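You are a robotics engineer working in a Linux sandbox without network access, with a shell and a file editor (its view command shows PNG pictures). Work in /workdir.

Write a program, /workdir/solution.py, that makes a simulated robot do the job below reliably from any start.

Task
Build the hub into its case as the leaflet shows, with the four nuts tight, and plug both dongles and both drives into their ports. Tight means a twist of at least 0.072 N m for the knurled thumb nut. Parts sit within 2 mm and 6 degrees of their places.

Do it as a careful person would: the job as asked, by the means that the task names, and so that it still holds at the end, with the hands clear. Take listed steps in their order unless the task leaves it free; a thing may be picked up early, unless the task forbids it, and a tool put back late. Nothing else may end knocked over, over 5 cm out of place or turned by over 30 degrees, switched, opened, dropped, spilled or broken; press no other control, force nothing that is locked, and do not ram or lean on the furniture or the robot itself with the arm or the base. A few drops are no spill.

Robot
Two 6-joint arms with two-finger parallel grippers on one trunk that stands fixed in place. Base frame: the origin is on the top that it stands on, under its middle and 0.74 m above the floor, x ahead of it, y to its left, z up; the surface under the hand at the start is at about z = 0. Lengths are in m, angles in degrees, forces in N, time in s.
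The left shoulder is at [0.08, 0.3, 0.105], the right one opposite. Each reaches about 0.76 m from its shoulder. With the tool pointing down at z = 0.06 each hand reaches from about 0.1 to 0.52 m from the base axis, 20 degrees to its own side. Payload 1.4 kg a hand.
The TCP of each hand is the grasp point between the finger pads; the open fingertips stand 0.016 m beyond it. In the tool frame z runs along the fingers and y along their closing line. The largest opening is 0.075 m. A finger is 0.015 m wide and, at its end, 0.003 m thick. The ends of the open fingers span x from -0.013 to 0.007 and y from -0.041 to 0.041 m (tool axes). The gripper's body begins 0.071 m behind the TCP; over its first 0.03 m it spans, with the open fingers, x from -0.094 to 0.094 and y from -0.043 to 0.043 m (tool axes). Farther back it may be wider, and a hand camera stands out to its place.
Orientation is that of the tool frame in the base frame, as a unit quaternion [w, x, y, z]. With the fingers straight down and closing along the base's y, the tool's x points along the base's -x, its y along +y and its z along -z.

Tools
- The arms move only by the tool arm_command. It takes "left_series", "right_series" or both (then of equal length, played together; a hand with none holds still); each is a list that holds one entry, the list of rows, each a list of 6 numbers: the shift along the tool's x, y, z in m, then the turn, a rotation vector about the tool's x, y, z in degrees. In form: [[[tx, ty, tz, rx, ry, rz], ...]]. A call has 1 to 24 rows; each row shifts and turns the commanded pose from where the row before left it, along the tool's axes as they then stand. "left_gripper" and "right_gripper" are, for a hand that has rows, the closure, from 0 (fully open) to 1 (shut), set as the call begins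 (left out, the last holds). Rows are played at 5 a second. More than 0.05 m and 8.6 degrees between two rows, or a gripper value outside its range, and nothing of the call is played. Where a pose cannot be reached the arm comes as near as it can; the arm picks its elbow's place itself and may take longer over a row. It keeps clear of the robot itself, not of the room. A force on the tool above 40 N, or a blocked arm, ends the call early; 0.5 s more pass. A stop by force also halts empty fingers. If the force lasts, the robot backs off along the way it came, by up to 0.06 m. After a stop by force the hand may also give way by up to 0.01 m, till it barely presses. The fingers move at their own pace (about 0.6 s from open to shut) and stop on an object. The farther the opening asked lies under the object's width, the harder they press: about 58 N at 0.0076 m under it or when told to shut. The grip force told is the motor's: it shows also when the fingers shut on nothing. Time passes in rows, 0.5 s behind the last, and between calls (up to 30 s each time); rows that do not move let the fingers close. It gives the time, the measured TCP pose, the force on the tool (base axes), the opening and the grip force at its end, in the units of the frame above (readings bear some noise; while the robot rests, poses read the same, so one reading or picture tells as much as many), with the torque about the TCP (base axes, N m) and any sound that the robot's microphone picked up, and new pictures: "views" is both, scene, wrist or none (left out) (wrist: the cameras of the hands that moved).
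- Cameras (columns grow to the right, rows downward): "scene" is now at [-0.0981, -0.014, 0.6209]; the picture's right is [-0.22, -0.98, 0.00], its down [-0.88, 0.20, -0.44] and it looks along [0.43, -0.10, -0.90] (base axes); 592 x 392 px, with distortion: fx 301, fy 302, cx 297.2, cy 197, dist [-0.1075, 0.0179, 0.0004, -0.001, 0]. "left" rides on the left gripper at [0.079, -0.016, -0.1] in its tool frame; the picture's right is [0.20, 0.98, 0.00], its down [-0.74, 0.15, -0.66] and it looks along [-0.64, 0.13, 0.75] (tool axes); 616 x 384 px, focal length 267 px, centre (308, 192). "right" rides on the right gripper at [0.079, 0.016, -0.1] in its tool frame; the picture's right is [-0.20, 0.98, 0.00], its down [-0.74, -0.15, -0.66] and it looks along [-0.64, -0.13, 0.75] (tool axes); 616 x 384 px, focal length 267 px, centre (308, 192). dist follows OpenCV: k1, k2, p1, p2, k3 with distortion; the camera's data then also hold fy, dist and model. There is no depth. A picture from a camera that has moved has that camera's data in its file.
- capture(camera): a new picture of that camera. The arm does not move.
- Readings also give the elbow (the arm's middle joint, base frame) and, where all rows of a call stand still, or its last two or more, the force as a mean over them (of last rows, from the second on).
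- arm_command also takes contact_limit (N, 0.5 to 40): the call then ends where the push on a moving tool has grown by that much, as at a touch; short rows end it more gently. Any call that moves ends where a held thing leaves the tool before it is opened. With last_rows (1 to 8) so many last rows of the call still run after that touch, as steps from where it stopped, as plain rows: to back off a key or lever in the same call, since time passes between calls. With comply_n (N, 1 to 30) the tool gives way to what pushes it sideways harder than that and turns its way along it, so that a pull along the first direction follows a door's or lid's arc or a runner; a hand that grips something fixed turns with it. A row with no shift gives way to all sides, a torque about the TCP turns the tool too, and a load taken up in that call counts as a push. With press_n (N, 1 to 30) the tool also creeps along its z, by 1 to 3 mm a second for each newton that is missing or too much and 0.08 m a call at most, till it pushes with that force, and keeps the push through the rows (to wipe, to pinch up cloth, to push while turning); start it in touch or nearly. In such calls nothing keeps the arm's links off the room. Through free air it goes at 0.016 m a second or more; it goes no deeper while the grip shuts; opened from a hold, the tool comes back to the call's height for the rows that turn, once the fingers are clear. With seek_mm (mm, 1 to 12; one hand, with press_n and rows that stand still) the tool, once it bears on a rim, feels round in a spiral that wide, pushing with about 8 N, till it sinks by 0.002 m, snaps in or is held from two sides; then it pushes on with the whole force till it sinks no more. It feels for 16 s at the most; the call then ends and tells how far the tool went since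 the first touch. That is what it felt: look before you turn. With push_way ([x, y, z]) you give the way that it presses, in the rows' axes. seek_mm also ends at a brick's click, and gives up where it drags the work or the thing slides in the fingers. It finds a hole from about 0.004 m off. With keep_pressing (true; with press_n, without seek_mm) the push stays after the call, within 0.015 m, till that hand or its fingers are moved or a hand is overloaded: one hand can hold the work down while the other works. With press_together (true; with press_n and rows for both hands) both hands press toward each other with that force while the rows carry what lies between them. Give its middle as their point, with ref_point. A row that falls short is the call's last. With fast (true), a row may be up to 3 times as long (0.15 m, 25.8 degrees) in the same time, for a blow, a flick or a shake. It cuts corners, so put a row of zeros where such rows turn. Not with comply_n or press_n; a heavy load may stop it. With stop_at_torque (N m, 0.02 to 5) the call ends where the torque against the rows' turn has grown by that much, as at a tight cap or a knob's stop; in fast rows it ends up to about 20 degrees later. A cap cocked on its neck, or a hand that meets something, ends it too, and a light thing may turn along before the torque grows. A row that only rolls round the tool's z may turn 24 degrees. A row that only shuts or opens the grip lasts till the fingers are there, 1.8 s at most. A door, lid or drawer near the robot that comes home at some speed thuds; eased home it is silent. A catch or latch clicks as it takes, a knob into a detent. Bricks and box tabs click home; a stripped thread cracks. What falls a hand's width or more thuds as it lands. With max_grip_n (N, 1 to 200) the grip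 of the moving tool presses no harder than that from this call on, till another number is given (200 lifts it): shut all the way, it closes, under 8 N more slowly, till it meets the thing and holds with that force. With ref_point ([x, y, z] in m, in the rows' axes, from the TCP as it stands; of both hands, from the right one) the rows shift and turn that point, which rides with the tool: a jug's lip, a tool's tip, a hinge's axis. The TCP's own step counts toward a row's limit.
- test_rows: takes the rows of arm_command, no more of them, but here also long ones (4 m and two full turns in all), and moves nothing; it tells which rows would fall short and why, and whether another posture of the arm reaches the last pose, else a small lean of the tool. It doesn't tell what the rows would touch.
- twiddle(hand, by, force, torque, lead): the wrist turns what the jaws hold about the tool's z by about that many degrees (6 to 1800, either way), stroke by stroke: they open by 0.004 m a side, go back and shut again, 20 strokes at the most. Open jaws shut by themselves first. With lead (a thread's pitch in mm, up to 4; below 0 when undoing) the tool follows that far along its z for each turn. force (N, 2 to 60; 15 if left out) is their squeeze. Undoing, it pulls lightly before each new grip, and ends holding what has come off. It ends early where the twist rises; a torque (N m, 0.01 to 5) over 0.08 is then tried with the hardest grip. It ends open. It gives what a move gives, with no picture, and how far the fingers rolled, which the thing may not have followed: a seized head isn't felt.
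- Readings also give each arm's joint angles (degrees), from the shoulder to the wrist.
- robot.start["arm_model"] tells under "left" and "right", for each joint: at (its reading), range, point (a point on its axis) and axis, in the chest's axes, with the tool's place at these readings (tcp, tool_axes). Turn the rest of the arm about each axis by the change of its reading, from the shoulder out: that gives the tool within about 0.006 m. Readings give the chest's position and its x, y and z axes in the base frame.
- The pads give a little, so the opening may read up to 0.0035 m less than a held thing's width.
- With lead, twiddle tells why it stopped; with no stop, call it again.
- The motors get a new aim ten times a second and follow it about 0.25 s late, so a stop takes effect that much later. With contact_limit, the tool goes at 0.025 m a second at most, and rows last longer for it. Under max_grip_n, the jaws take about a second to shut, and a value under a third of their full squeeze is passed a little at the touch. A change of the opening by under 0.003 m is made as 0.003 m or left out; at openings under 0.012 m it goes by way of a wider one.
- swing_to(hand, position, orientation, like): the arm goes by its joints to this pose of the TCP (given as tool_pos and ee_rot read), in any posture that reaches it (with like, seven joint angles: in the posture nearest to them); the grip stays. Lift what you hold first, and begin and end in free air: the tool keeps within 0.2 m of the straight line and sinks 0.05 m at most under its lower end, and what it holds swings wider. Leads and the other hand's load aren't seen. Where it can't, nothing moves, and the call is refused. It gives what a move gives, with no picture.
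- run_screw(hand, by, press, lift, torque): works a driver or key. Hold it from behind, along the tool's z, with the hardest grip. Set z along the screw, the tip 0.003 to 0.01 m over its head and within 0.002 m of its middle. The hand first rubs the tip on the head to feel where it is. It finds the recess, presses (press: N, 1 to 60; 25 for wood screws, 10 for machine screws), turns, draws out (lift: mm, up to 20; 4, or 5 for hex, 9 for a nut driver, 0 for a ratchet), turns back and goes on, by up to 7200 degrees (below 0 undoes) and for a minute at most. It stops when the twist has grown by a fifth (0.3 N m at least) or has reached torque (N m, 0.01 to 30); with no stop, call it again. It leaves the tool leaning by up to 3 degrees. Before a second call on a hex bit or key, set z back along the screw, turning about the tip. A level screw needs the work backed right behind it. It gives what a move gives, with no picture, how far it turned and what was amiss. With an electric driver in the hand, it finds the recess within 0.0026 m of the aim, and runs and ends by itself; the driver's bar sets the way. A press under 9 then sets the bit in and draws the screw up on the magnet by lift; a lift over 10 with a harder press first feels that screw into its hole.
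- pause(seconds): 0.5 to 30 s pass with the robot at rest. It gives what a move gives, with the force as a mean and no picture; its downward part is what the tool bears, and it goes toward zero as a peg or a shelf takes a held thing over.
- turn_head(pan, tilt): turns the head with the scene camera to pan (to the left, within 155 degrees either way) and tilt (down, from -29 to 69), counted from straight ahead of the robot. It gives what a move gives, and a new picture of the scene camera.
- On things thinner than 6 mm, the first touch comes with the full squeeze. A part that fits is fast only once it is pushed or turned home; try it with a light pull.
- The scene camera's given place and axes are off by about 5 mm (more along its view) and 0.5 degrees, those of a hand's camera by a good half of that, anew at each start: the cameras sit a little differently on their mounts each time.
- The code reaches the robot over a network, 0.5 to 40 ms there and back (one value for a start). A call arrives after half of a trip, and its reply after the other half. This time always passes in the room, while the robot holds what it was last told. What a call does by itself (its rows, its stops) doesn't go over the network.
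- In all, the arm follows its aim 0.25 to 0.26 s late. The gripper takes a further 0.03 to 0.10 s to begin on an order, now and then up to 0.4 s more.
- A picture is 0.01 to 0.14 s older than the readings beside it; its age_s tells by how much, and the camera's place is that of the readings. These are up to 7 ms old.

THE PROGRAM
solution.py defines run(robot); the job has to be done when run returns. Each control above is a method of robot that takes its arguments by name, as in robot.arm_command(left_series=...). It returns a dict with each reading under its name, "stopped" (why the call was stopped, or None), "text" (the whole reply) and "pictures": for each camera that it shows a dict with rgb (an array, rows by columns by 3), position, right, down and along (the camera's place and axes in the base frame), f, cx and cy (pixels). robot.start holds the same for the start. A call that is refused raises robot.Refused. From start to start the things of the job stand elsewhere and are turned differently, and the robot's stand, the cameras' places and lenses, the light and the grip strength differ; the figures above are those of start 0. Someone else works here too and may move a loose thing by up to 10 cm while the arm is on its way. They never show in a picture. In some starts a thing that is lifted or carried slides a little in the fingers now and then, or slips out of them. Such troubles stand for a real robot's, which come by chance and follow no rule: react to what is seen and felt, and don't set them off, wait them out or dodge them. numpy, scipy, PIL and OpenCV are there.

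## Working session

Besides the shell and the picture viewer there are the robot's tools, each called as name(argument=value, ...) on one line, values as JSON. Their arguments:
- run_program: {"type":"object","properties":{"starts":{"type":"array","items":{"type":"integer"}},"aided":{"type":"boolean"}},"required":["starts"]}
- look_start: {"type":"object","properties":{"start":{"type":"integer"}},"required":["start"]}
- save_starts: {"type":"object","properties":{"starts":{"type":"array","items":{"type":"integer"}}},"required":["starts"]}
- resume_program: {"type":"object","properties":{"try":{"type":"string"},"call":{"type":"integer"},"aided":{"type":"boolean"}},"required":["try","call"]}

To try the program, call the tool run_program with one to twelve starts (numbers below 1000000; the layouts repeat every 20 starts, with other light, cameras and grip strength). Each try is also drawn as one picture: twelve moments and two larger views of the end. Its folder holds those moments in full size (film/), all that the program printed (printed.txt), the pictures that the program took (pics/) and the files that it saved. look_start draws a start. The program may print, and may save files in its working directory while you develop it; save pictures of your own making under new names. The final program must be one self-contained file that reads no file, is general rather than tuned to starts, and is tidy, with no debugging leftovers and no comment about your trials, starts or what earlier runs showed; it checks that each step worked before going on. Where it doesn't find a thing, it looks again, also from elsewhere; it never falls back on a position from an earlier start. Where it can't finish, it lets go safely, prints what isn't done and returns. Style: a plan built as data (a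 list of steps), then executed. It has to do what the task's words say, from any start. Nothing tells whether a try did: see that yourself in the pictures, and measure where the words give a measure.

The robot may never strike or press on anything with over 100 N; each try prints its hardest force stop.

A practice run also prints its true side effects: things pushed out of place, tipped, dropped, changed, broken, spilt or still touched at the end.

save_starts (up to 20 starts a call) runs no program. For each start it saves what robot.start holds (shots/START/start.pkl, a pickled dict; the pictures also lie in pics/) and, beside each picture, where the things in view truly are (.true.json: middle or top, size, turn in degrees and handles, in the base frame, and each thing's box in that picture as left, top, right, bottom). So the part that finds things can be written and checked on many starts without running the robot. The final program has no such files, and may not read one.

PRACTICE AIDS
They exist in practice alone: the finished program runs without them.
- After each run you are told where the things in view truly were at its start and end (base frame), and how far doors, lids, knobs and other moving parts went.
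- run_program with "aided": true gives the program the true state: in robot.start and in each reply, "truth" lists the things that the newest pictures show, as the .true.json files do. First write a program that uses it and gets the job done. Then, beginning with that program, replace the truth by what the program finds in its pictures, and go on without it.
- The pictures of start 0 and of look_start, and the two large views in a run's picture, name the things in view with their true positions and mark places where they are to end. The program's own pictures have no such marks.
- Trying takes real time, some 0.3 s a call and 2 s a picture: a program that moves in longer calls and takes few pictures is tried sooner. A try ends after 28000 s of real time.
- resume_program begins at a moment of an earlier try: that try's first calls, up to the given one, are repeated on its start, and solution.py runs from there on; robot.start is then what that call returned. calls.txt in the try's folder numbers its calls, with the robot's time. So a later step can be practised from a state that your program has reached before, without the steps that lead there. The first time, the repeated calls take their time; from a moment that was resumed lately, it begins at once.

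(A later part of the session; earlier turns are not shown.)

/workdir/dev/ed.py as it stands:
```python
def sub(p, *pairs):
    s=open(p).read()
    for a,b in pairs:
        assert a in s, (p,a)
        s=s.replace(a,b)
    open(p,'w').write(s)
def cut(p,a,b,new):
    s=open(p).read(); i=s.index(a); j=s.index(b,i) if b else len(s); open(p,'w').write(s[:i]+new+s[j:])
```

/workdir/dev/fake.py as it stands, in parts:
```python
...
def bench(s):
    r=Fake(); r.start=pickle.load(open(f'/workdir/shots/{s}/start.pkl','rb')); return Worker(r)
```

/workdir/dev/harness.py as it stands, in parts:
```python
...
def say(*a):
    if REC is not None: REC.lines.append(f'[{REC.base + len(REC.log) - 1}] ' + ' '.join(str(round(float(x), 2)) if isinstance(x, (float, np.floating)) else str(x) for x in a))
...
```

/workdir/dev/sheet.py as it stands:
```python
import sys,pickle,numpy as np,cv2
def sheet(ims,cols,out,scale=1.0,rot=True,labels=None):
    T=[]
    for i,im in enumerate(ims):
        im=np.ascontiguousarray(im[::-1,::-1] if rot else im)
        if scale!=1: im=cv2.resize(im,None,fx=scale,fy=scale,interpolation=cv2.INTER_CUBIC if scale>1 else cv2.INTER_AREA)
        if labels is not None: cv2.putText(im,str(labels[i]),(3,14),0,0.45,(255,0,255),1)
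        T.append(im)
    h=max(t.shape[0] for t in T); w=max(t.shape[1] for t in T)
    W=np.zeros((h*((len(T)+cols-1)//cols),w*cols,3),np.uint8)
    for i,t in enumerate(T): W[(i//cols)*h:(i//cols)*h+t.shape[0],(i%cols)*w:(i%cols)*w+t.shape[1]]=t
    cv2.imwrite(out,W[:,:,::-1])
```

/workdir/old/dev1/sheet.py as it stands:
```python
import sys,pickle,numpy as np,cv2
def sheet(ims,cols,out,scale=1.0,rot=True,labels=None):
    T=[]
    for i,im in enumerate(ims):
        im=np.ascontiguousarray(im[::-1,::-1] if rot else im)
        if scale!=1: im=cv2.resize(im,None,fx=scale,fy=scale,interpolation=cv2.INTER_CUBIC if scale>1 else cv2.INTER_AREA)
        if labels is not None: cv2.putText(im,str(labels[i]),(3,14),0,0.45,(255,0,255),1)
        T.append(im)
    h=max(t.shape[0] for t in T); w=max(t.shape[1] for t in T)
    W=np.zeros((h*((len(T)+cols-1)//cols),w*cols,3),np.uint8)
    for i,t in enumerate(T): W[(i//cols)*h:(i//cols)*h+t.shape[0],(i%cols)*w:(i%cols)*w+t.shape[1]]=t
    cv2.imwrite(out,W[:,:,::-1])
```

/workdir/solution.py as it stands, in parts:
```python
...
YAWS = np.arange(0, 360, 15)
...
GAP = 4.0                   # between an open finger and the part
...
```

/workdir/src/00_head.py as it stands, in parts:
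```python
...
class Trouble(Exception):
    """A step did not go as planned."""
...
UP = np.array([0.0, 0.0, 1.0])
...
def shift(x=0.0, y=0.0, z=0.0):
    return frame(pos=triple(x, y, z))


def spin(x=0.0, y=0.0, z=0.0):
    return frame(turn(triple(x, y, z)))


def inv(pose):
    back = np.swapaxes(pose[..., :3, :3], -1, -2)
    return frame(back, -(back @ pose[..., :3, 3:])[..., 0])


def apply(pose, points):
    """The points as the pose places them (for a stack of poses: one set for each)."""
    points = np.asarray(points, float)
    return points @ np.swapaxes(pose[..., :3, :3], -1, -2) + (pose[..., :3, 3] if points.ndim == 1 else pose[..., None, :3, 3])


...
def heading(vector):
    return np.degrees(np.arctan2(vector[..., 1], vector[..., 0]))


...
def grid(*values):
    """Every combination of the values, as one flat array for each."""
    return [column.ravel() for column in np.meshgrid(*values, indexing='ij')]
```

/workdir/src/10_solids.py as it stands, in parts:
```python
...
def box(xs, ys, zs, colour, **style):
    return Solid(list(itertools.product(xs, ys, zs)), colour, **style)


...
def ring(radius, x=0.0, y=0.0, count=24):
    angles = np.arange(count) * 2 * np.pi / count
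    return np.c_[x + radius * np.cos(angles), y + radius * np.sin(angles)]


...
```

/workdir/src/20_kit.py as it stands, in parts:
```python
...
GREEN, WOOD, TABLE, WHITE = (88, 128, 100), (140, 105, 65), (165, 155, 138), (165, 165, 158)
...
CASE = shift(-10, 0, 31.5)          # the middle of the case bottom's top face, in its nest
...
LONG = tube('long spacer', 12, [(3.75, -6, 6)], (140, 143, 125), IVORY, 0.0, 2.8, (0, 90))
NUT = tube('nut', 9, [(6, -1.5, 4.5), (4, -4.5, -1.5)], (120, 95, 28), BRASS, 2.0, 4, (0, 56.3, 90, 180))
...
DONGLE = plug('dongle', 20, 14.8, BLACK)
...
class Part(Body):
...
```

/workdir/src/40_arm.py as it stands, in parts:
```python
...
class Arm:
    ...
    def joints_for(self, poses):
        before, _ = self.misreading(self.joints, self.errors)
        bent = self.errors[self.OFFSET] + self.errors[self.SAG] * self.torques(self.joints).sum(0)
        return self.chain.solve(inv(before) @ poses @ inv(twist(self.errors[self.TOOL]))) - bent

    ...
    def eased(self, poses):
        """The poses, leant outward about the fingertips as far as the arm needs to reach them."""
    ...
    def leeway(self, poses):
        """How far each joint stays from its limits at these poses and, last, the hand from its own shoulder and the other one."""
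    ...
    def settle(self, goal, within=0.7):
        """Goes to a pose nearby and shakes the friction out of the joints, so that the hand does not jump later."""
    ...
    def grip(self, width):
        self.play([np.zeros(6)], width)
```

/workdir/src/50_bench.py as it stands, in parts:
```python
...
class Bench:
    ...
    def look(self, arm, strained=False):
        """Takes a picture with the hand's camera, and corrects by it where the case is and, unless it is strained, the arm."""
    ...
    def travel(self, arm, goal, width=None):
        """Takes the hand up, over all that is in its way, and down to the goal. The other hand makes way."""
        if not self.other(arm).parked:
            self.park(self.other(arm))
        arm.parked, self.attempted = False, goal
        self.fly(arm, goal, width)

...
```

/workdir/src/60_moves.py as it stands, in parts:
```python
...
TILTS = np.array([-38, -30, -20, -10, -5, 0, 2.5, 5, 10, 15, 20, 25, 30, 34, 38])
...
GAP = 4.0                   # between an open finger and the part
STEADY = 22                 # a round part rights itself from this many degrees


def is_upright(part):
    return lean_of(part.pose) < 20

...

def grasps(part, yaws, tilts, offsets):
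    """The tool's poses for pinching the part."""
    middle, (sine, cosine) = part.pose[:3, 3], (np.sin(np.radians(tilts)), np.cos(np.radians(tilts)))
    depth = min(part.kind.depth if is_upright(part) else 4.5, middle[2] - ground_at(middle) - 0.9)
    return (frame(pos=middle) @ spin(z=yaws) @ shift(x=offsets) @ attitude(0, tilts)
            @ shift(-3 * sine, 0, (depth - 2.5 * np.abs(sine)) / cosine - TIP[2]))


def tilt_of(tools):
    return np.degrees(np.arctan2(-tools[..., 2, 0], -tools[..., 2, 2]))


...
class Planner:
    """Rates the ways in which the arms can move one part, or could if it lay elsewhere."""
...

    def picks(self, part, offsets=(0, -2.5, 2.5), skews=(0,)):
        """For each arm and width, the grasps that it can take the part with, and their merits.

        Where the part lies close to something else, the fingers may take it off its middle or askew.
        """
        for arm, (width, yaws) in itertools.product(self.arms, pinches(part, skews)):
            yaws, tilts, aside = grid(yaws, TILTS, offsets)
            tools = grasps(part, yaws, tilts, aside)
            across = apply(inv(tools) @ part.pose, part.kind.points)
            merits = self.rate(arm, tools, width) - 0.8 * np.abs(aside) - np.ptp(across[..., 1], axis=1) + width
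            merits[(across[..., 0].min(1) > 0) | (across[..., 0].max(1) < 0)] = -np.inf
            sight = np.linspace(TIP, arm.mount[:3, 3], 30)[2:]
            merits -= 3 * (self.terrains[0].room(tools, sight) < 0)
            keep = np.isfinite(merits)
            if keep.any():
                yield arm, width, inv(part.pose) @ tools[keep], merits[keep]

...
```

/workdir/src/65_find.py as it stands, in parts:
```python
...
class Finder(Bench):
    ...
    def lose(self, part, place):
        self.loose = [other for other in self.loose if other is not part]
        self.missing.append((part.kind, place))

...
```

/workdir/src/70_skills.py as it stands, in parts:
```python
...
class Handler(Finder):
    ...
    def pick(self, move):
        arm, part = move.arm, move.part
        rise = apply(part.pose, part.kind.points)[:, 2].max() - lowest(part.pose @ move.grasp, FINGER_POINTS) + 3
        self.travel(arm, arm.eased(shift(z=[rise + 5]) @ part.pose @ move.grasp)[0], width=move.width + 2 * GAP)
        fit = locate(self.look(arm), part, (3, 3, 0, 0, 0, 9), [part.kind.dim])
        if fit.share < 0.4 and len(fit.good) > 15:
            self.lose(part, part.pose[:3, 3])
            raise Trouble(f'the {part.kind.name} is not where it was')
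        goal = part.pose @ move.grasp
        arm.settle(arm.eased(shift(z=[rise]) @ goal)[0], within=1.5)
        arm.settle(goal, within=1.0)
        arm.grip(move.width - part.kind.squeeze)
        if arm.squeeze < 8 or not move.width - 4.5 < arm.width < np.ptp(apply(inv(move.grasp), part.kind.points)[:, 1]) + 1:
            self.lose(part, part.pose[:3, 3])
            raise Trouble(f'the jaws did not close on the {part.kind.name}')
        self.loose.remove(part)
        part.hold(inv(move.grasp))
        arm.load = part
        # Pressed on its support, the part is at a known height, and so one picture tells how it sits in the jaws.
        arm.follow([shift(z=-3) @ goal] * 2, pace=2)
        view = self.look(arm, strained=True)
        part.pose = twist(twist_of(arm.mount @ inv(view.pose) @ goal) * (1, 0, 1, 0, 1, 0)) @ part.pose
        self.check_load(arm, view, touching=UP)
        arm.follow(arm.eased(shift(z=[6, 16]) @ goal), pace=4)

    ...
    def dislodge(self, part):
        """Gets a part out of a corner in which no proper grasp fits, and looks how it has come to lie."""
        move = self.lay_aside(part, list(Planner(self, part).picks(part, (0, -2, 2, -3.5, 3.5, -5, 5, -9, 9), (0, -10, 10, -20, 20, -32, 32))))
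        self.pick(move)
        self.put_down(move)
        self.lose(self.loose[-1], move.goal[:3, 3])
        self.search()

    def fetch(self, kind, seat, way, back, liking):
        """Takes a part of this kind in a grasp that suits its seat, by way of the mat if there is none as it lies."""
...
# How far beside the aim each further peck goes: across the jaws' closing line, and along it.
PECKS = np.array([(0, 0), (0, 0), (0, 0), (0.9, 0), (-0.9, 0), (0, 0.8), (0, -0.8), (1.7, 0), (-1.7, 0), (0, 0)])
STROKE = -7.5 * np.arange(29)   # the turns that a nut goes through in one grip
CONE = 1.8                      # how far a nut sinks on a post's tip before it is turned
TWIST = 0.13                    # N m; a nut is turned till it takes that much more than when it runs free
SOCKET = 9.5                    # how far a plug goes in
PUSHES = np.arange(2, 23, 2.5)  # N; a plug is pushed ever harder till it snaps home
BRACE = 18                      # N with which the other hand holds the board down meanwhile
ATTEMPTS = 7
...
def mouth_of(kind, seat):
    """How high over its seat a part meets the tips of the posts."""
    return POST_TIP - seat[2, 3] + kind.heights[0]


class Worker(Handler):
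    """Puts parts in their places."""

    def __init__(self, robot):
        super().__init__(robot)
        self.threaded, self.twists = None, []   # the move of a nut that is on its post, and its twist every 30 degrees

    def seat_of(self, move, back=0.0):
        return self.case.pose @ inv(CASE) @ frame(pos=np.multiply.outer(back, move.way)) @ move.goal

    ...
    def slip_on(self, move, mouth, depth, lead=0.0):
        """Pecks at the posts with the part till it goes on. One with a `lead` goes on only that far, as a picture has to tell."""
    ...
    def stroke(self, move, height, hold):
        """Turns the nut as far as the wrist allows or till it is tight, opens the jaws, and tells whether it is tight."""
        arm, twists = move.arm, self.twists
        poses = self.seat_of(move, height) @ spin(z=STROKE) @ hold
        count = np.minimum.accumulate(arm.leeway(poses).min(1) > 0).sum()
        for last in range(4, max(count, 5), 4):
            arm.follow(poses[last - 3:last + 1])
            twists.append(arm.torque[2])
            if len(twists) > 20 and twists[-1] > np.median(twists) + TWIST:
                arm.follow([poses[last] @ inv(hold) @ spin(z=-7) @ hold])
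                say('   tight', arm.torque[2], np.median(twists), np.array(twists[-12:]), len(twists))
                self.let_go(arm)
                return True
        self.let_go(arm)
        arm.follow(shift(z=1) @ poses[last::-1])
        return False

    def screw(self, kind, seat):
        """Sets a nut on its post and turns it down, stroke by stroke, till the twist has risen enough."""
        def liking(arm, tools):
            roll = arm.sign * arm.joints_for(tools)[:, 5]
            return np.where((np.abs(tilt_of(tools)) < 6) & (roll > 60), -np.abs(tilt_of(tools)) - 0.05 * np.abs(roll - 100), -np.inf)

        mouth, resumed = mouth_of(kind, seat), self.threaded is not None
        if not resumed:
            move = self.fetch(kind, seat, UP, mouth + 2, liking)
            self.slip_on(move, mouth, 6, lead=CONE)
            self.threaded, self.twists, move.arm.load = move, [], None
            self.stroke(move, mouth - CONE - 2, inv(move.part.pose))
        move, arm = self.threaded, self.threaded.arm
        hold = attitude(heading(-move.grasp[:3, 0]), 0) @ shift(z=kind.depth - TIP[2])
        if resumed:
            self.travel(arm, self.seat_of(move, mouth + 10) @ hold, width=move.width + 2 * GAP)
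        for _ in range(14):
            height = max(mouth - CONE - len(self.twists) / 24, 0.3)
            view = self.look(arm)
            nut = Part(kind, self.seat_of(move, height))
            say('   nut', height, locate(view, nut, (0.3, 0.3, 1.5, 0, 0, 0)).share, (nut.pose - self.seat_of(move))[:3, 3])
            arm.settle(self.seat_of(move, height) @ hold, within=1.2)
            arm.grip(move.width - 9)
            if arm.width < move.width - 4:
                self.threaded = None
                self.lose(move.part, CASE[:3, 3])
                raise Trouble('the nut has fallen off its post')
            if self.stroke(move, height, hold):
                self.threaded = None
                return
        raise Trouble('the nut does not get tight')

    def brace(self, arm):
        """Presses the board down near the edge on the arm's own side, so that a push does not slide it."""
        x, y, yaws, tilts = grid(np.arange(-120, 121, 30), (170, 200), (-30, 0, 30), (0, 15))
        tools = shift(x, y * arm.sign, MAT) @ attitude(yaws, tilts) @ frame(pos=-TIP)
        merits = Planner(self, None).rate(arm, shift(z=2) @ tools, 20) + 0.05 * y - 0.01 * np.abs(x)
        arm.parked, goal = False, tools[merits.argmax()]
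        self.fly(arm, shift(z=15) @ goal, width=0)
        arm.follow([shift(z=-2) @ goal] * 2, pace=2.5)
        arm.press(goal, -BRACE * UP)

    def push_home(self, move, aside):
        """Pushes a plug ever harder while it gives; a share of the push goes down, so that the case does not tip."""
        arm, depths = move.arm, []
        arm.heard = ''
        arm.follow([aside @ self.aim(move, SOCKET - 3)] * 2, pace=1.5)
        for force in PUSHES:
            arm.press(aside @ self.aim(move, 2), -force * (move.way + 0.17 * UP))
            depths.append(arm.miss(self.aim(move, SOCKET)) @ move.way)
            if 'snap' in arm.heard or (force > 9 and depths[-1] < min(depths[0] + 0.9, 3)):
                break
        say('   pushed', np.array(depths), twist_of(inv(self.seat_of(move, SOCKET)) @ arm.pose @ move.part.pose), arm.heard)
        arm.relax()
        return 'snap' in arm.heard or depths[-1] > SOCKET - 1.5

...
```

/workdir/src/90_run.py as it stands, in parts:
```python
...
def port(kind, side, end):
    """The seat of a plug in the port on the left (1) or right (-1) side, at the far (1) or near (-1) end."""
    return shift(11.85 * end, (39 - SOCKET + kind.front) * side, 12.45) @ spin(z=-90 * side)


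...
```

```bash
cd /workdir && cat src/30_view.py; cat dev/build.sh dev/harness.py dev/edge.py dev/fake.py
```

```text
# ---------------------------------------------------------------- pictures


def tone(rgb):
    """Log brightness and two log colour ratios: their differences do not depend on the light."""
    logs = np.log(np.asarray(rgb, np.float32) + 12)
    return np.stack([logs.mean(-1), logs[..., 0] - logs[..., 1], logs[..., 2] - logs[..., 1]], -1)


GAMMA = 2.0
TONE_TRUST = 1 / np.array([0.3, 0.12, 0.12]) ** 2


class Outline:
    """Points on the visible edges of bodies, each with the change of tone expected across it."""

    def __init__(self, owner, points, along, contrast, side):
        self.owner, self.points, self.along, self.contrast, self.side = owner, points, along, contrast, side

    def pick(self, keep):
        return Outline(*(field[keep] for field in (self.owner, self.points, self.along, self.contrast, self.side)))


class View:
    """One picture, with the camera's pose in the world and (for a hand camera) on its tool."""

    def __init__(self, picture, pose=None, mount=None):
        self.rgb = np.asarray(picture['rgb'], np.float32)
        self.size = np.array(self.rgb.shape[1::-1])
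        self.focal = np.array([picture['f'], picture.get('fy', picture['f'])])
        self.centre = np.array([picture['cx'], picture['cy']]) - 0.5
        if np.any(picture.get('dist', 0)):
            lens = np.array([[self.focal[0], 0, self.centre[0]], [0, self.focal[1], self.centre[1]], [0, 0, 1]])
            self.rgb = cv2.undistort(self.rgb, lens, np.array(picture['dist'], float))
        axes = Rotation.from_matrix(np.c_[picture['right'], picture['down'], picture['along']]).as_matrix()
        self.given = frame(axes, 1000 * np.array(picture['position']))
        self.pose = self.given if pose is None else pose
        self.mount, self.placed, self.bodies = mount, False, []

    def relative(self, body):
        return inv(self.mount if body.held else self.pose) @ body.pose

    def pixels(self, points):
        return points[..., :2] / np.maximum(points[..., 2:], 1e-3) * self.focal + self.centre

    def rays(self, pixels):
        return np.concatenate([(pixels - self.centre) / self.focal, np.ones(pixels.shape[:-1] + (1,))], -1)

    def on_level(self, pixels, height):
        """Where the pixels' rays meet a level plane."""
        rays = self.rays(pixels) @ self.pose[:3, :3].T
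        return self.pose[:3, 3] + rays * (height - self.pose[2, 3]) / np.minimum(rays[..., 2:], -1e-6)

    def inside(self, pixels, margin=0):
        return np.all((pixels >= margin) & (pixels <= self.size - 1 - margin), axis=-1)

    def sample(self, pixels, image=None):
        pixels = pixels.astype(np.float32)
        image = self.rgb if image is None else image
        return cv2.remap(image, pixels[..., 0], pixels[..., 1], cv2.INTER_LINEAR, borderMode=cv2.BORDER_REPLICATE)

    def cast(self, bodies, pixels):
        """Depth, colour and index of the body that the model shows at each pixel."""
        depth, colour, owner = np.full(len(pixels), np.inf), np.zeros((len(pixels), 3)), np.full(len(pixels), -1)
        rays, (u, v) = self.rays(pixels), pixels.T.copy()
        for index, body in enumerate(bodies):
            pose = self.relative(body)
            origin = inv(pose)[:3, 3]
            for solid in body.solids:
                corners = apply(pose, solid.points)
                if corners[:, 2].max() < 1:
                    continue
                near = np.arange(len(pixels))
                if corners[:, 2].min() > 1:
                    spots = self.pixels(corners)
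                    (left, top), (right, bottom) = spots.min(0), spots.max(0)
                    near = np.flatnonzero((u >= left) & (u <= right) & (v >= top) & (v <= bottom))
                if len(near):
                    found, paint = solid.cast(origin, rays[near] @ pose[:3, :3])
                    nearer = found < depth[near]
                    near = near[nearer]
                    depth[near], colour[near], owner[near] = found[nearer], paint[nearer], index
        return depth, colour, owner

    def outline(self, bodies, wanted, spacing=3.0, gap=2.0):
        """The edges of the `wanted` bodies that should show clearly, given all `bodies`."""
        parts = []
        for index, body in enumerate(bodies):
            if body not in wanted:
                continue
            pose = self.relative(body)
            origin = inv(pose)[:3, 3]
            ends = []
            for solid in body.solids:
                if solid.sharp:
                    front = (solid.planes[:, :3] @ origin + solid.planes[:, 3] > 0)[solid.sides]
                    ends.append(solid.ends[(front[:, 0] != front[:, 1]) | (front.all(1) & solid.painted)])
            if not ends:
                continue
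            ends = np.concatenate(ends)
            along = ends[:, 1] - ends[:, 0]
            cuts = np.ceil(np.linalg.norm(along, axis=1) / 12).astype(int)
            edge = np.repeat(np.arange(len(ends)), cuts)
            along = along[edge] / cuts[edge, None]
            first = ends[edge, 0] + along * (np.arange(len(edge)) - (np.cumsum(cuts) - cuts)[edge])[:, None]
            a, b = apply(pose, first), apply(pose, first + along)
            length = np.linalg.norm(self.pixels(a) - self.pixels(b), axis=1)
            length *= (np.minimum(a[:, 2], b[:, 2]) > 15) & self.inside(self.pixels((a + b) / 2), -40)
            total = np.cumsum(length)
            marks = np.arange(spacing / 2, total[-1], spacing)
            edge = np.searchsorted(total, marks)
            points = first[edge] + along[edge] * (1 - (total[edge] - marks) / length[edge])[:, None]
            parts.append((np.full(len(edge), index), points, unit(along[edge])))
        if not parts:
            parts = [(np.zeros(0, int), np.zeros((0, 3)), np.zeros((0, 3)))]
        owner, points, along = (np.concatenate(field) for field in zip(*parts))
        line = Outline(owner, points, along, np.zeros((len(owner), 3)), np.ones(len(owner)))
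        spots, normals, placed = self.place(bodies, line)
        offsets = np.array([-gap, -0.3, 0.3, gap])
        probes = spots[:, None] + offsets[:, None] * normals[:, None]
        depth, colour, _ = self.cast(bodies, probes.reshape(-1, 2))
        depth, colour = depth.reshape(-1, 4) - placed[:, 2:], colour.reshape(-1, 4, 3)
        line.contrast = tone(colour[:, 2]) - tone(colour[:, 1])
        line.side = np.where(np.abs(depth[:, 1]) < np.abs(depth[:, 2]), 1.0, -1.0)
        seen = (depth[:, 1:3].min(1) > -1.5) & (np.abs(depth[:, 1:3]).min(1) < 2.5) & np.isfinite(depth).all(1)
        clean = np.all((colour[:, 0] == colour[:, 1]) & (colour[:, 2] == colour[:, 3]), axis=1)
        return line.pick(seen & clean & (line.contrast ** 2 @ TONE_TRUST > 1.35) & self.inside(spots, 3))

    def place(self, bodies, line):
        """Where the outline's points fall in the picture, the normals there, and the points in camera axes."""
        poses = np.array([self.relative(body) for body in bodies])[line.owner]
        points = np.einsum('nij,nj->ni', poses[:, :3, :3], line.points) + poses[:, :3, 3]
        spots = self.pixels(points)
        tangent = unit(self.pixels(points + 0.1 * np.einsum('nij,nj->ni', poses[:, :3, :3], line.along)) - spots)
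        return spots, tangent[:, ::-1] * (1, -1), points

    def edges(self, spots, normals, contrast, reach):
        """How far along each normal the expected edge lies, and how clear it is (0 to 1)."""
        if not len(spots):
            return np.zeros(0), np.zeros(0)
        steps = np.arange(-reach - 3, reach + 3.01, 0.5)
        probes = spots[:, None] + steps[:, None] * normals[:, None]
        aside = (normals[:, ::-1] * (0.7, -0.7))[:, None]
        profile = (self.sample(probes - aside) + self.sample(probes + aside)) / 2
        tones = tone(profile)
        change = tones[:, 8:-4] - tones[:, 4:-8]
        match = np.einsum('nsk,nk->ns', change, contrast * TONE_TRUST) / (contrast ** 2 @ TONE_TRUST)[:, None]
        peak = np.zeros(match.shape, bool)
        peak[:, 1:-1] = (match[:, 1:-1] >= match[:, :-2]) & (match[:, 1:-1] > match[:, 2:])
        merit = np.clip(match, 0, 0.6) * peak * np.exp(-0.5 * (steps[6:-6] / reach) ** 2)
        best, rows = merit.argmax(1), np.arange(len(spots))
        window = np.maximum(profile[rows[:, None], best[:, None] + np.arange(2, 11)], 0) ** GAMMA
        slope = np.einsum('nsk,nk->ns', np.diff(window, axis=1), window[:, -2] - window[:, 1])
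        slope = np.maximum(slope - 0.2 * slope.max(1, keepdims=True), 0) + 1e-9
        offset = steps[best + 6] + slope @ np.arange(-1.75, 2, 0.5) / slope.sum(1)
        clear = np.clip(match[rows, best] * peak[rows, best] / 0.3 - 0.4, 0, 1)
        return offset, clear * self.inside(spots + offset[:, None] * normals, 2)

    def agreement(self, spots, normals, contrast, blur):
        """How well the picture shows the expected edges at spots (trials by points), up to 1 for each."""
        tones = tone(cv2.GaussianBlur(self.rgb, (0, 0), blur))
        change = self.sample(spots + 1.7 * blur * normals, tones) - self.sample(spots - 1.7 * blur * normals, tones)
        match = np.einsum('tnk,nk->tn', change, contrast * TONE_TRUST) / (contrast ** 2 @ TONE_TRUST)
        return np.clip(match / 0.6, -0.3, 1) * self.inside(spots, 2)


class Fit:
    """Moves the view or bodies until the outlines of the `wanted` bodies lie on the edges in the picture.

    `free` maps each thing that may move to how far it may be off: six deviations along and about its own
    axes, or several mixtures of these as columns. `values` holds the moves found, in units of these deviations.
    """

    def __init__(self, view, bodies, wanted, free, reaches=(3, 2, 1.5), search=(), spacing=3.0, gap=1.5):
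        self.view, self.bodies, self.wanted, self.gap = view, bodies, wanted, gap
        self.poses = {thing: thing.pose for thing in free}
        self.roots = [spread if np.ndim(spread) == 2 else np.diag(spread)[:, np.flatnonzero(spread)] for spread in free.values()]
        self.values = np.zeros(sum(root.shape[1] for root in self.roots))
        if search:
            self.search(search)
        for reach in reaches:
            self.refine(reach, spacing)

    def put(self, values):
        first = 0
        for (thing, pose), root in zip(self.poses.items(), self.roots):
            thing.pose = pose @ twist(root @ values[first:first + root.shape[1]])
            first += root.shape[1]

    def undo(self):
        self.put(0 * self.values)

    def linearise(self, spacing):
        """The outline, its spots and normals in the picture, and how the spots move with the values."""
        line = self.view.outline(self.bodies, self.wanted, spacing, self.gap)
        spots, normals, _ = self.view.place(self.bodies, line)
        slopes = np.zeros((len(self.values),) + spots.shape)
        for k, nudge in enumerate(0.01 * np.eye(len(self.values))):
            self.put(self.values + nudge)
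            slopes[k] = (self.view.place(self.bodies, line)[0] - spots) / 0.01
        self.put(self.values)
        return line, spots, normals, slopes

    def search(self, blurs, trials=3000):
        """Tries many values, ever closer round the best ones, on ever sharper pictures."""
        line, spots, normals, slopes = self.linearise(2.0)
        if not len(spots):
            return
        some = slice(None, None, len(spots) // 150 + 1)
        spots, normals, contrast, slopes = spots[some], normals[some], line.contrast[some], slopes[:, some]
        effect, ways = np.linalg.eigh(np.einsum('ank,bnk->ab', slopes, slopes) / len(spots))
        dice, best, stride = np.random.default_rng(0), np.zeros((1, len(effect))), np.full(len(effect), 1.3)
        for blur in blurs:
            tried = best[dice.integers(len(best), size=trials)] + (dice.normal(size=(trials, len(effect))) * stride) @ ways.T
            tried = np.vstack([best, tried])
            score = self.view.agreement(spots + np.tensordot(tried, slopes, 1), normals, contrast, blur).mean(1)
            best = tried[np.argsort(0.004 * (tried ** 2).sum(1) - score)[:12]]
            stride = np.minimum(0.5, 0.6 * blur / np.sqrt(np.abs(effect) + 1e-9))
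        self.values = best[0]
        self.put(self.values)

    def refine(self, reach, spacing):
        line, spots, normals, slopes = self.linearise(spacing)
        offset, clear = self.view.edges(spots, normals, line.contrast, reach)
        slopes = np.einsum('ank,nk->na', slopes, normals)
        step = np.zeros(len(self.values))
        for scale in np.geomspace(reach, max(reach / 4, 0.45), 6):
            weight = clear / (1 + ((offset - slopes @ step) / scale) ** 2) ** 2 / 0.5 ** 2 * spacing / 3
            information = (slopes.T * weight) @ slopes + np.eye(len(step))
            step = np.linalg.solve(information, (slopes.T * weight) @ offset - self.values)
        self.values, self.covariance = self.values + step, np.linalg.inv(information)
        self.put(self.values)
        self.owner, self.good = line.owner, (np.abs(offset - slopes @ step) < 0.8) & (clear > 0.3)
        self.share = self.good.sum() / (len(self.good) + 3)


#!/bin/bash
# dev/build.sh [final | extra dev files ...]
cd /workdir
if [ "$1" = final ]; then cat src/*.py > solution.py; else cat src/*.py dev/harness.py "$@" > solution.py; fi
python -m py_compile solution.py && wc -l solution.py


# ================================================================ development harness
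import pickle as _pk, io as _io, base64 as _b64, zlib as _zl, time as _time, traceback as _tb
np.set_printoptions(precision=2, suppress=True, linewidth=200)
_G = globals()
_NAMES = ['Solid', 'Body', 'Part', 'Kind', 'Arm', 'Chain', 'Bench', 'Worker', 'View', 'Move', 'SHORT', 'LONG', 'NUT', 'HUB', 'COVER', 'DONGLE', 'RED_DRIVE', 'BLUE_DRIVE']
def _table():
    t = {n: _G[n] for n in _NAMES}
    for n in _NAMES[10:]: t[n + '.s'] = _G[n].solids
    for s in SIGNS: t['F%d' % s] = FINGERS[s]
    return t
def dumps(obj):
    ids = {id(v): k for k, v in _table().items()}
    class P(_pk.Pickler):
        def persistent_id(s, o):
            if type(o).__name__ in ('Rec', 'Fake'): return 'robot'
            return ids.get(id(o))
    f = _io.BytesIO(); P(f).dump(obj); return _zl.compress(f.getvalue())
def loads(data, robot=None):
    t = dict(_table(), robot=robot)
    class U(_pk.Unpickler):
        def persistent_load(s, k): return t[k]
    w = U(_io.BytesIO(_zl.decompress(data))).load(); [a.__dict__.setdefault(k, v) for a in w.arms for k, v in dict(push=np.zeros(3), heard='', sign=1 if a.side == 'left' else -1).items()]; return w
class Rec:
    def __init__(s, robot):
        s._r = robot; s.start = robot.start; s.Refused = robot.Refused
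        s.log = [('start', {}, s._slim(robot.start))]; s.notes = []; s.lines = []; s.base = 0
    def _slim(s, r):
        d = dict(r); d['pictures'] = {k: {a: b for a, b in p.items() if a != 'rgb'} for k, p in r.get('pictures', {}).items()}
        return d
    def __getattr__(s, name):
        f = getattr(s._r, name)
        def g(**k):
            r = f(**k); s.log.append((name, k, s._slim(r)))
            odd = [f'{key}: {r[key]}' for key in r if not key.startswith(('left_', 'right_', 'chest', 'head', 'left joints', 'right joints')) and key not in ('text', 'pictures', 'truth', 'clock', 'stopped', 'taken')]
            if odd or r.get('stopped'): say('   !', name, r.get('stopped'), odd)
            return r
        return g
    def save(s):
        _pk.dump((s.log, s.notes), open('rec.pkl', 'wb')); open('log.txt', 'w').write('\n'.join(s.lines) + '\n')
REC = None
def say(*a):
    if REC is not None: REC.lines.append(f'[{REC.base + len(REC.log) - 1}] ' + ' '.join(str(round(float(x), 2)) if isinstance(x, (float, np.floating)) else str(x) for x in a))
def wrap(cls, name, before=None, after=None):
    if not hasattr(cls, name): return
    f = getattr(cls, name)
    def g(self, *a, **k):
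        if REC is None: return f(self, *a, **k)
        if before: before(self, *a, **k)
        try: r = f(self, *a, **k)
        except Trouble as e:
            if not getattr(e, 'told', 0): say('  TROUBLE in', name, ':', e); e.told = 1
            raise
        if after: after(self, r, *a, **k)
        return r
    setattr(cls, name, g)
LAST = {}
def _fit_done(self, r, view, bodies, wanted, free, *a, **k):
    LAST['fit'] = self
wrap(Fit, '__init__', after=_fit_done)
def _moved(fit):
    return ' '.join(str(twist_of(inv(p) @ t.pose)) for t, p in fit.poses.items())
def snap(self, arm, view, tag):
    last = max(i for i, e in enumerate(REC.log) if arm.side in e[2]['pictures'])
    REC.notes.append(dict(tag=tag, call=last, side=arm.side, pose=view.pose, mount=view.mount, state=dumps(self)))
def _looked(self, view, arm, *a, **k):
    f = LAST['fit']; say('    look', arm.side, 'note', len(REC.notes), 'placed' if view.placed else 'NOT PLACED', 'share', f.share, 'n', len(f.good), _moved(f)); snap(self, arm, view, 'look')
wrap(Bench, 'look', after=_looked)
_locate = locate
def locate(view, part, *a):
    f = _locate(view, part, *a)
    import sys
    if REC is not None and sys._getframe(1).f_code.co_name in ('pick', 'confirm', 'screw'):
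        self = sys._getframe(1).f_locals['self']; arm = [a for a in self.arms if a.mount is view.mount][0]
        say('    locate', part.kind.name, 'note', len(REC.notes), 'share', f.share, 'n', len(f.good), part.pose[:3, 3], _moved(f))
        keep = self.loose; self.loose = keep + [part] * (part not in keep); snap(self, arm, view, 'locate'); self.loose = keep
    return f
def _loaded(self, r, arm, view, *a, **k):
    f = r; say('    load', 'note', len(REC.notes), 'share', f.share, 'n', len(f.good), arm.load and arm.load.pose[:3, 3], _moved(f)); snap(self, arm, view, 'load')
wrap(Worker, 'check_load', after=_loaded)
def _yt(T): return np.array([heading(-T[:3, 0]), np.degrees(np.arctan2(-T[2, 0], -T[2, 2]))])
wrap(Worker, 'pick', before=lambda s, m: say('  pick', m.part.kind.name, m.arm.side, m.part.pose[:3, 3], 'lean', lean_of(m.part.pose), 'yaw,tilt', _yt(m.part.pose @ m.grasp), '->', m.goal[:3, 3], _yt(m.goal @ m.grasp), 'merit', m.merit))
wrap(Arm, 'approach', after=lambda s, r, goal, *a, **k: say('    approached', s.miss(goal), 'trim', s.trim))
wrap(Arm, 'grip', after=lambda s, r, w, *a, **k: say('    grip', w, s.width, REC.log[-1][2][s.side + '_finger_force']))
wrap(Arm, 'find_mount', after=lambda s, r: say('  mount', s.side, s.mount[:3, 3], LAST['fit'].share))
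wrap(Bench, 'get_bearings', after=lambda s, r, arm: say('  errors', arm.errors[:24]))
for _n in ('fly', 'put_down', 'stack', 'screw', 'plug_in', 'fetch', 'stopover', 'find', 'pick', 'clear_hands'): wrap(Worker, _n)
RESUME = None
def checkpoint(worker, index):
    say('CHECKPOINT', index); open(f'state_{index}_{REC.base + len(REC.log) - 1}.bin', 'wb').write(dumps(worker))
def dev_run(robot):
    if RESUME:
        first, REC.base, data = RESUME; worker = loads(_b64.b64decode(data), robot); first = FIRST or first
    else:
        first = 0; worker = Worker(robot); worker.prepare()
    say('MISSING', [k.name for k, _ in worker.missing])
    try:
        for index, step in list(enumerate(PLAN))[first:STOP]:
            checkpoint(worker, index); say('STEP', index, step[0], step[1].name, step[2][:3, 3])
            worker.carry_out(*step)
        checkpoint(worker, STOP or 18)
    finally:
        if STOP is None: worker.finish()
STOP = FIRST = None
def run(robot):
    global REC
    REC = Rec(robot); t = _time.process_time()
    try: dev_run(REC)
    except Trouble as e: say('ENDED', e)
    except Exception: say(_tb.format_exc()[-900:])
    say('cpu', _time.process_time() - t); REC.save(); print('\n'.join([l for l in REC.lines if 'RETRY' in l or 'ENDED' in l or 'Error' in l or 'MISSING [\'' in l][-6:] + [l for l in REC.lines if 'STEP' in l][-1:])[-600:])
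exec(open('/workdir/dev/fake.py').read())
rng=np.random.default_rng(int(sys.argv[2]))
for s in map(int,sys.argv[1].split(',')):
    w=bench(s); base=list(w.loose); out=[]
    for i in range(int(sys.argv[3])):
        kind=(NUT,LONG)[i%3==2]; side=('far','far','left','right','near')[rng.integers(5)]; rest=rng.choice(len(kind.rests),p=(.1,.1,.6,.2) if kind is NUT else (.2,.8))
        pose=shift(0,0,kind.heights[rest])@spin(z=rng.uniform(0,360))@spin(x=kind.rests[rest]); pts=apply(pose,kind.points); g=rng.uniform(0,1.5)
        xy={'far':(150-pts[:,0].min()+g,rng.uniform(-210,210)),'near':(-150-pts[:,0].max()-g,rng.uniform(-190,190)),'left':(rng.uniform(-140,140),220-pts[:,1].min()+g),'right':(rng.uniform(-140,140),-220-pts[:,1].max()-g)}[side]
        part=Part(kind,shift(*xy)@pose); w.loose=base+[part]; pl=Planner(w,part); t=time.time()
        r='ok' if list(pl.picks(part)) else 'skew' if list(pl.picks(part,(0, -2, 2, -3.5, 3.5, -5, 5, -9, 9), (0, -10, 10, -20, 20, -32, 32))) else 'NONE'
        out.append(r)
        if r=='NONE': print(s,kind.name,side,kind.rests[rest],part.pose[:2,3].round(),'axis yaw %.0f'%heading(part.pose[:3,2]),'%.1fs'%(time.time()-t))
    print(s,{r:out.count(r) for r in set(out)})
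exec(open('/workdir/dev/lib.py').read()); exec(open('/workdir/dev/harness.py').read())
class Fake: pass
def bench(s):
    r=Fake(); r.start=pickle.load(open(f'/workdir/shots/{s}/start.pkl','rb')); return Worker(r)
```

```bash
cd /workdir && cp -r src old/src_029 && cat > /tmp/e1.py <<'EOF'
exec(open('/workdir/dev/ed.py').read())
p='/workdir/src/70_skills.py'
sub(p,("if arm.squeeze < 8 or","if arm.squeeze < 6 or"),
("PECKS = np.array([(0, 0), (0, 0), (0, 0), (0.9, 0), (-0.9, 0), (0, 0.8), (0, -0.8), (1.7, 0), (-1.7, 0), (0, 0)])",
 "PECKS = np.vstack([np.zeros((3, 2)), ring(1.05, count=6)[[0, 3, 1, 4, 2, 5]], (0, 0), ring(2, count=10)[[0, 5, 1, 6, 4, 9, 2, 7, 3, 8]]])"),
("PUSHES = np.arange(2, 23, 2.5)  # N; a plug is pushed ever harder till it snaps home\n",
 "# The rising pushes (N) on a plug, each with the depth that it must have reached if it is in line with its port.\nPUSHES = [(2, 1.0), (4.5, 1.2), (7, 1.5), (9.5, 2.9), (12, 2.9), (14.5, 2.9), (17, 2.9)]\n"),
('''        """Pushes a plug ever harder while it gives; a share of the push goes down, so that the case does not tip."""''',
 '''        """Pushes a plug ever harder while it gives, till it snaps home. A share of the push goes down, so that the case does not tip."""'''),
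("for force in PUSHES:","for force, least in PUSHES:"),
("if 'snap' in arm.heard or (force > 9 and depths[-1] < min(depths[0] + 0.9, 3)):","if 'snap' in arm.heard or depths[-1] < least:"),
("return 'snap' in arm.heard or depths[-1] > SOCKET - 1.5","return 'snap' in arm.heard"),
("""        count = np.minimum.accumulate(arm.leeway(poses).min(1) > 0).sum()
        for last in range(4, max(count, 5), 4):""","""        for last in range(4, max(sweep(arm, poses), 5), 4):"""),
('''class Worker(Handler):''','''def sweep(arm, poses):
    """Through how many of the poses in a row the arm can go."""
    return np.minimum.accumulate(arm.leeway(poses).min(1) > 0).sum()


class Worker(Handler):'''))
cut(p,"    def screw(self, kind, seat):","    def brace(self, arm):",'''    def screw(self, kind, seat):
        """Sets a nut on its post and turns it down, stroke by stroke, till the twist has risen enough."""
        def liking(arm, tools):
            roll = arm.sign * arm.joints_for(tools)[:, 5]
            turned = CASE @ seat @ spin(z=-60) @ inv(CASE @ seat) @ tools
            fine = (np.abs(tilt_of(tools)) < 6) & (roll > 45) & (arm.leeway(turned).min(1) > 0)
            return np.where(fine, -np.abs(tilt_of(tools)) - 0.05 * np.abs(roll - 100), -np.inf)

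        mouth = mouth_of(kind, seat)
        if not self.threaded:
            move = self.fetch(kind, seat, UP, mouth + 2, liking)
            self.slip_on(move, mouth, 6, lead=CONE)
            self.threaded, self.twists, move.arm.load = move, [], None
            self.stroke(move, mouth - CONE - 2, inv(move.part.pose))
        move, arm, enough = self.threaded, self.threaded.arm, len(self.twists) + 12 * TURNS
        nut = Part(kind, self.seat_of(move, mouth))
        holds = inv(nut.pose) @ grasps(nut, *grid(YAWS, (0, 2.5, 5), 0))
        hold = max(holds, key=lambda hold: sweep(arm, nut.pose @ spin(z=STROKE) @ hold) - abs(tilt_of(hold)))
        say('   hold', sweep(arm, nut.pose @ spin(z=STROKE) @ hold), tilt_of(hold), len(self.twists))
        self.travel(arm, arm.eased(self.seat_of(move, [mouth + 8]) @ hold)[0], width=move.width + 2 * GAP)
        while len(self.twists) < enough:
            height = max(mouth - CONE - PITCH * len(self.twists) / 12, 0.3)
            self.look(arm)
            arm.settle(self.seat_of(move, height) @ hold, within=1.2)
            arm.grip(move.width - 9)
            if arm.width < move.width - 4:
                self.threaded = None
                self.lose(move.part, CASE[:3, 3])
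                raise Trouble('the nut has fallen off its post')
            if self.stroke(move, height, hold):
                self.threaded = None
                return
        raise Trouble('the nut does not get tight')

''')
sub(p,("TWIST = 0.13 ","PITCH, TURNS = 0.5, 9           # a nut's thread, and the turns within which it must get tight\nTWIST = 0.13 "))
EOF
python /tmp/e1.py; cat dev/ed.py; dev/build.sh; grep -n "sign" src/40_arm.py | head; cat dev/resume.sh
```

```text
def sub(p, *pairs):
    s=open(p).read()
    for a,b in pairs:
        assert a in s, (p,a)
        s=s.replace(a,b)
    open(p,'w').write(s)
def cut(p,a,b,new):
    s=open(p).read(); i=s.index(a); j=s.index(b,i) if b else len(s); open(p,'w').write(s[:i]+new+s[j:])
1772 solution.py
64:        way = np.sign(across @ np.cross(side, roll))
102:        self.sign = 1 if side == 'left' else -1
#!/bin/bash
# resume.sh run start step [stop] [extra files]: builds a program that goes on from that checkpoint, prints the call
cd /workdir; f=$(ls runs/$(printf %03d $1)_start$2/state_$3_*.bin | head -1); call=$(basename $f .bin | cut -d_ -f3)
echo "RESUME = ($3, $call, '$(base64 -w0 $f)'); STOP = ${4:-None}" > /tmp/resume.py
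dev/build.sh "${@:5}" /tmp/resume.py; echo "try $(basename $(dirname $f)) call $call"
```

```bash
cd /workdir && cat dev/lib.py | head -20; cat > dev/edge2.py <<'EOF'
exec(open('/workdir/dev/fake.py').read())
rng=np.random.default_rng(1)
G0=grasps
def trial(w,part,up,shrink,gap,skews):
    global GAP, grasps
    GAP=gap
    grasps=lambda *a: shift(z=up)@G0(*a)
    keep=w.board.solids
    if shrink: w.board.solids=[keep[0],box((-150+shrink,150-shrink),(-220+shrink,220-shrink),(0,7),WOOD)]+keep[2:]
    pl=Planner(w,part); w.board.solids=keep
    return bool(list(pl.picks(part,(0, -2, 2, -3.5, 3.5, -5, 5), skews)))
S1=(0,-10,10,-20,20,-32,32); S2=S1+(-45,45)
for s in map(int,sys.argv[1].split(',')):
    w=bench(s); base=list(w.loose)
    for i in range(int(sys.argv[2])):
        kind=(NUT,LONG)[i%3==2]; side=('far','far','left','right','near')[rng.integers(5)]; rest=rng.choice(len(kind.rests),p=(.1,.1,.6,.2) if kind is NUT else (.2,.8))
        pose=shift(0,0,kind.heights[rest])@spin(z=rng.uniform(0,360))@spin(x=kind.rests[rest]); pts=apply(pose,kind.points); g=rng.uniform(0,1.5)
        xy={'far':(150-pts[:,0].min()+g,rng.uniform(-210,210)),'near':(-150-pts[:,0].max()-g,rng.uniform(-190,190)),'left':(rng.uniform(-140,140),220-pts[:,1].min()+g),'right':(rng.uniform(-140,140),-220-pts[:,1].max()-g)}[side]
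        part=Part(kind,shift(*xy)@pose)
        if i==0 and s==3: part=Part(NUT,shift(157,-162,6)@spin(z=-19+90)@spin(x=90)); side='real'
        w.loose=base+[part]
        if trial(w,part,0,0,4,S1) and side!='real': continue
        u=2.5 if kind is NUT else 1.2
        print(s,kind.name[:4],side,kind.rests[rest],part.pose[:2,3].round(),'%.0f'%heading(part.pose[:3,2]),'|',*[int(trial(w,part,*a)) for a in ((0,0,4,S1),(u,0,4,S1),(0,0.01,4,S1),(0,0,2,S1),(0,0,4,S2),(u,0.01,4,S1),(u,0.01,2,S1),(u,1,2,S1),(u,1,2,S2))],flush=True)
EOF
OMP_NUM_THREADS=1 python dev/edge2.py 3,11,0,1 20
```

```text
import glob, pickle, sys, json, time
sys.path.insert(0,'/workdir/dev')
for _f in sorted(glob.glob('/workdir/src/*.py')): exec(compile(open(_f).read(), _f, 'exec'))
from sheet import sheet
np.set_printoptions(precision=2, suppress=True, linewidth=200)
def overlay(view,bodies,wanted=None,scale=3,crop=None,gap=0.4):
    im=cv2.resize(np.clip(view.rgb,0,255).astype(np.uint8),None,fx=scale,fy=scale,interpolation=cv2.INTER_CUBIC)
    if bodies:
        line=view.outline(bodies,bodies if wanted is None else wanted,spacing=2.0,gap=gap)
        sp,n,_=view.place(bodies,line)
        for p in sp:
            x,y=np.round((p+0.5)*scale-0.5).astype(int); im[y:y+1+(scale>2),x:x+1+(scale>2)]=(255,0,255)
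    if crop is not None: im=im[max(0,int(crop[1]*scale)):max(1,int(crop[3]*scale)),max(0,int(crop[0]*scale)):max(1,int(crop[2]*scale))]
    return im if im.size else np.zeros((4,4,3),np.uint8)
def zoom(view,point,half,scale,bodies=None,**k):
    c=np.round(view.pixels(apply(inv(view.pose),point))).astype(int)
    hx,hy=(half,half) if np.isscalar(half) else half
    return overlay(view,bodies,scale=scale,crop=(c[0]-hx,c[1]-hy,c[0]+hx,c[1]+hy),**k)
def rundir(run,start=None):
    if isinstance(run,str): return run if run.startswith('/') else '/workdir/runs/'+run
3 nut real 180.0 [ 157. -162.] -19 | 1 1 1 1 1 1 1 1 1
3 nut far 180.0 [156.  -7.] -103 | 0 1 0 0 0 1 1 1 1
3 long far 90 [157. 137.] -151 | 0 1 0 0 0 1 1 1 1
3 nut far 56.3 [ 156. -100.] 53 | 0 0 0 0 1 1 1 1 1
3 long far 90 [ 158. -108.] -19 | 0 1 0 0 0 1 1 1 1
3 nut far 180.0 [157. -22.] 172 | 0 1 0 0 0 1 1 1 1
11 nut near 90.0 [-157.   48.] -147 | 0 1 1 0 1 1 1 1 1
11 nut far 90.0 [ 157. -203.] 47 | 0 1 1 1 1 1 1 1 1
11 long right 90 [-133. -228.] 128 | 0 0 0 0 0 0 0 0 0
11 long left 90 [-131.  228.] 104 | 0 0 1 0 0 1 1 1 1
11 long right 90 [-134. -228.] -107 | 0 0 0 0 0 0 0 0 0
11 nut near 90.0 [-158. -159.] 32 | 0 0 0 0 0 0 0 0 0
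11 nut right 90.0 [-122. -227.] -120 | 0 0 0 0 0 0 0 0 0
11 nut near 180.0 [-157.   97.] 142 | 0 1 0 0 0 1 1 1 1
0 nut far 180.0 [157.  25.] -70 | 0 1 0 0 0 1 1 1 1
0 long far 90 [157.  53.] -151 | 0 1 0 0 0 1 1 1 1
0 nut far 56.3 [158. 140.] -102 | 0 0 0 0 0 0 0 0 0
0 nut far 180.0 [156. -45.] -19 | 0 1 0 0 0 1 1 1 1
0 nut left 56.3 [100. 227.] 168 | 0 0 0 0 0 0 0 1 1
1 nut far 180.0 [157. -79.] -33 | 0 1 0 0 0 1 1 1 1
1 nut far 180.0 [157.  74.] -41 | 0 1 0 0 0 1 1 1 1
1 long far 90 [157.  81.] 168 | 0 1 0 0 0 1 1 1 1
1 nut far 180.0 [157. 181.] 48 | 0 1 0 0 0 1 1 1 1
```

```bash
cd /workdir && cat > /tmp/e2.py <<'EOF'
exec(open('/workdir/dev/ed.py').read())
p='/workdir/src/60_moves.py'
sub(p,('''def grasps(part, yaws, tilts, offsets):
    """The tool's poses for pinching the part."""''','''def grasps(part, yaws, tilts, offsets=0.0, shares=1.0):
    """The tool's poses for pinching the part, that far off its middle and at that share of the proper depth."""'''),
("    depth = min(part.kind.depth if","    depth = shares * min(part.kind.depth if"),
('''    def picks(self, part, offsets=(0, -2.5, 2.5), skews=(0,)):
        """For each arm and width, the grasps that it can take the part with, and their merits.

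        Where the part lies close to something else, the fingers may take it off its middle or askew.
        """
''','''    def picks(self, part, choices=PROPER):
        """For each arm and width, the grasps that it can take the part with, and their merits."""
        offsets, skews, depths = choices
'''),
("""            yaws, tilts, aside = grid(yaws, TILTS, offsets)
            tools = grasps(part, yaws, tilts, aside)
""","""            yaws, tilts, aside, shares = grid(yaws, TILTS, offsets, depths)
            tools = grasps(part, yaws, tilts, aside, shares)
"""),
("- 0.8 * np.abs(aside) - np.ptp(","- 0.8 * np.abs(aside) - 4 * (1 - shares) - np.ptp("),
("STEADY = 22                 # a round part rights itself from this many degrees\n",
"""STEADY = 22                 # a round part rights itself from this many degrees
# How far off its middle, how far askew and how shallow a part may be taken, as a rule and where it lies in a corner.
PROPER = (0, -2.5, 2.5), (0,), (1,)
CRAMPED = (0, -2, 2, -3.5, 3.5, -5, 5, -9, 9), (0, -10, 10, -20, 20, -32, 32, -45, 45), (1, 0.45)
"""))
p='/workdir/src/70_skills.py'
sub(p,("list(Planner(self, part).picks(part, (0, -2, 2, -3.5, 3.5, -5, 5, -9, 9), (0, -10, 10, -20, 20, -32, 32)))","list(Planner(self, part).picks(part, CRAMPED))"),
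("grasps(nut, *grid(YAWS, (0, 2.5, 5), 0))","grasps(nut, *grid(YAWS, (0, 2.5, 5)))"))
sub('/workdir/dev/edge.py',("pl.picks(part,(0, -2, 2, -3.5, 3.5, -5, 5, -9, 9), (0, -10, 10, -20, 20, -32, 32))","pl.picks(part,CRAMPED)"))
EOF
python /tmp/e2.py; OMP_NUM_THREADS=1 python dev/edge.py 3,0,1,7 1 20; dev/build.sh
```

```text
3 {'skew': 12, 'ok': 8}
0 long spacer left 90 [-131.  228.] axis yaw 104 0.2s
0 {'skew': 15, 'ok': 4, 'NONE': 1}
1 nut far 56.3 [158. 140.] axis yaw -102 0.2s
1 nut left 56.3 [100. 227.] axis yaw 168 0.2s
1 {'skew': 13, 'ok': 5, 'NONE': 2}
7 {'skew': 12, 'ok': 8}
1773 solution.py
```

```bash
cd /workdir && cat > dev/x_capture.py <<'EOF'
_line_ups = Worker.line_ups
def line_ups(self, move, mouth):
    global PECKS, PUSHES
    if move.part.kind.front and not getattr(self, 'did', None) == (move.part.kind.name, move.arm.side):
        self.did = (move.part.kind.name, move.arm.side)
        keep = PECKS, PUSHES
        v = np.arange(-2, 3) * 0.7 if move.part.kind is DONGLE else np.arange(-1, 2) * 1.0
        PECKS = np.transpose(grid(v, v))[np.random.default_rng(3).permutation(len(v) ** 2)]
        PUSHES = [(2, 0), (4.5, 0)]
        try:
            for k, aside in enumerate(_line_ups(self, move, mouth)):
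                self.push_home(move, aside)
                say('CAPTURE', move.part.kind.name.replace(' ', ''), move.arm.side, *PECKS[k], *aside[:3, 3])
        except Trouble as e:
            if 'does not go in' not in str(e): raise
        finally:
            PECKS, PUSHES = keep
    yield from _line_ups(self, move, mouth)
Worker.line_ups = line_ups
EOF
dev/build.sh dev/x_capture.py
```

```text
1792 solution.py
```

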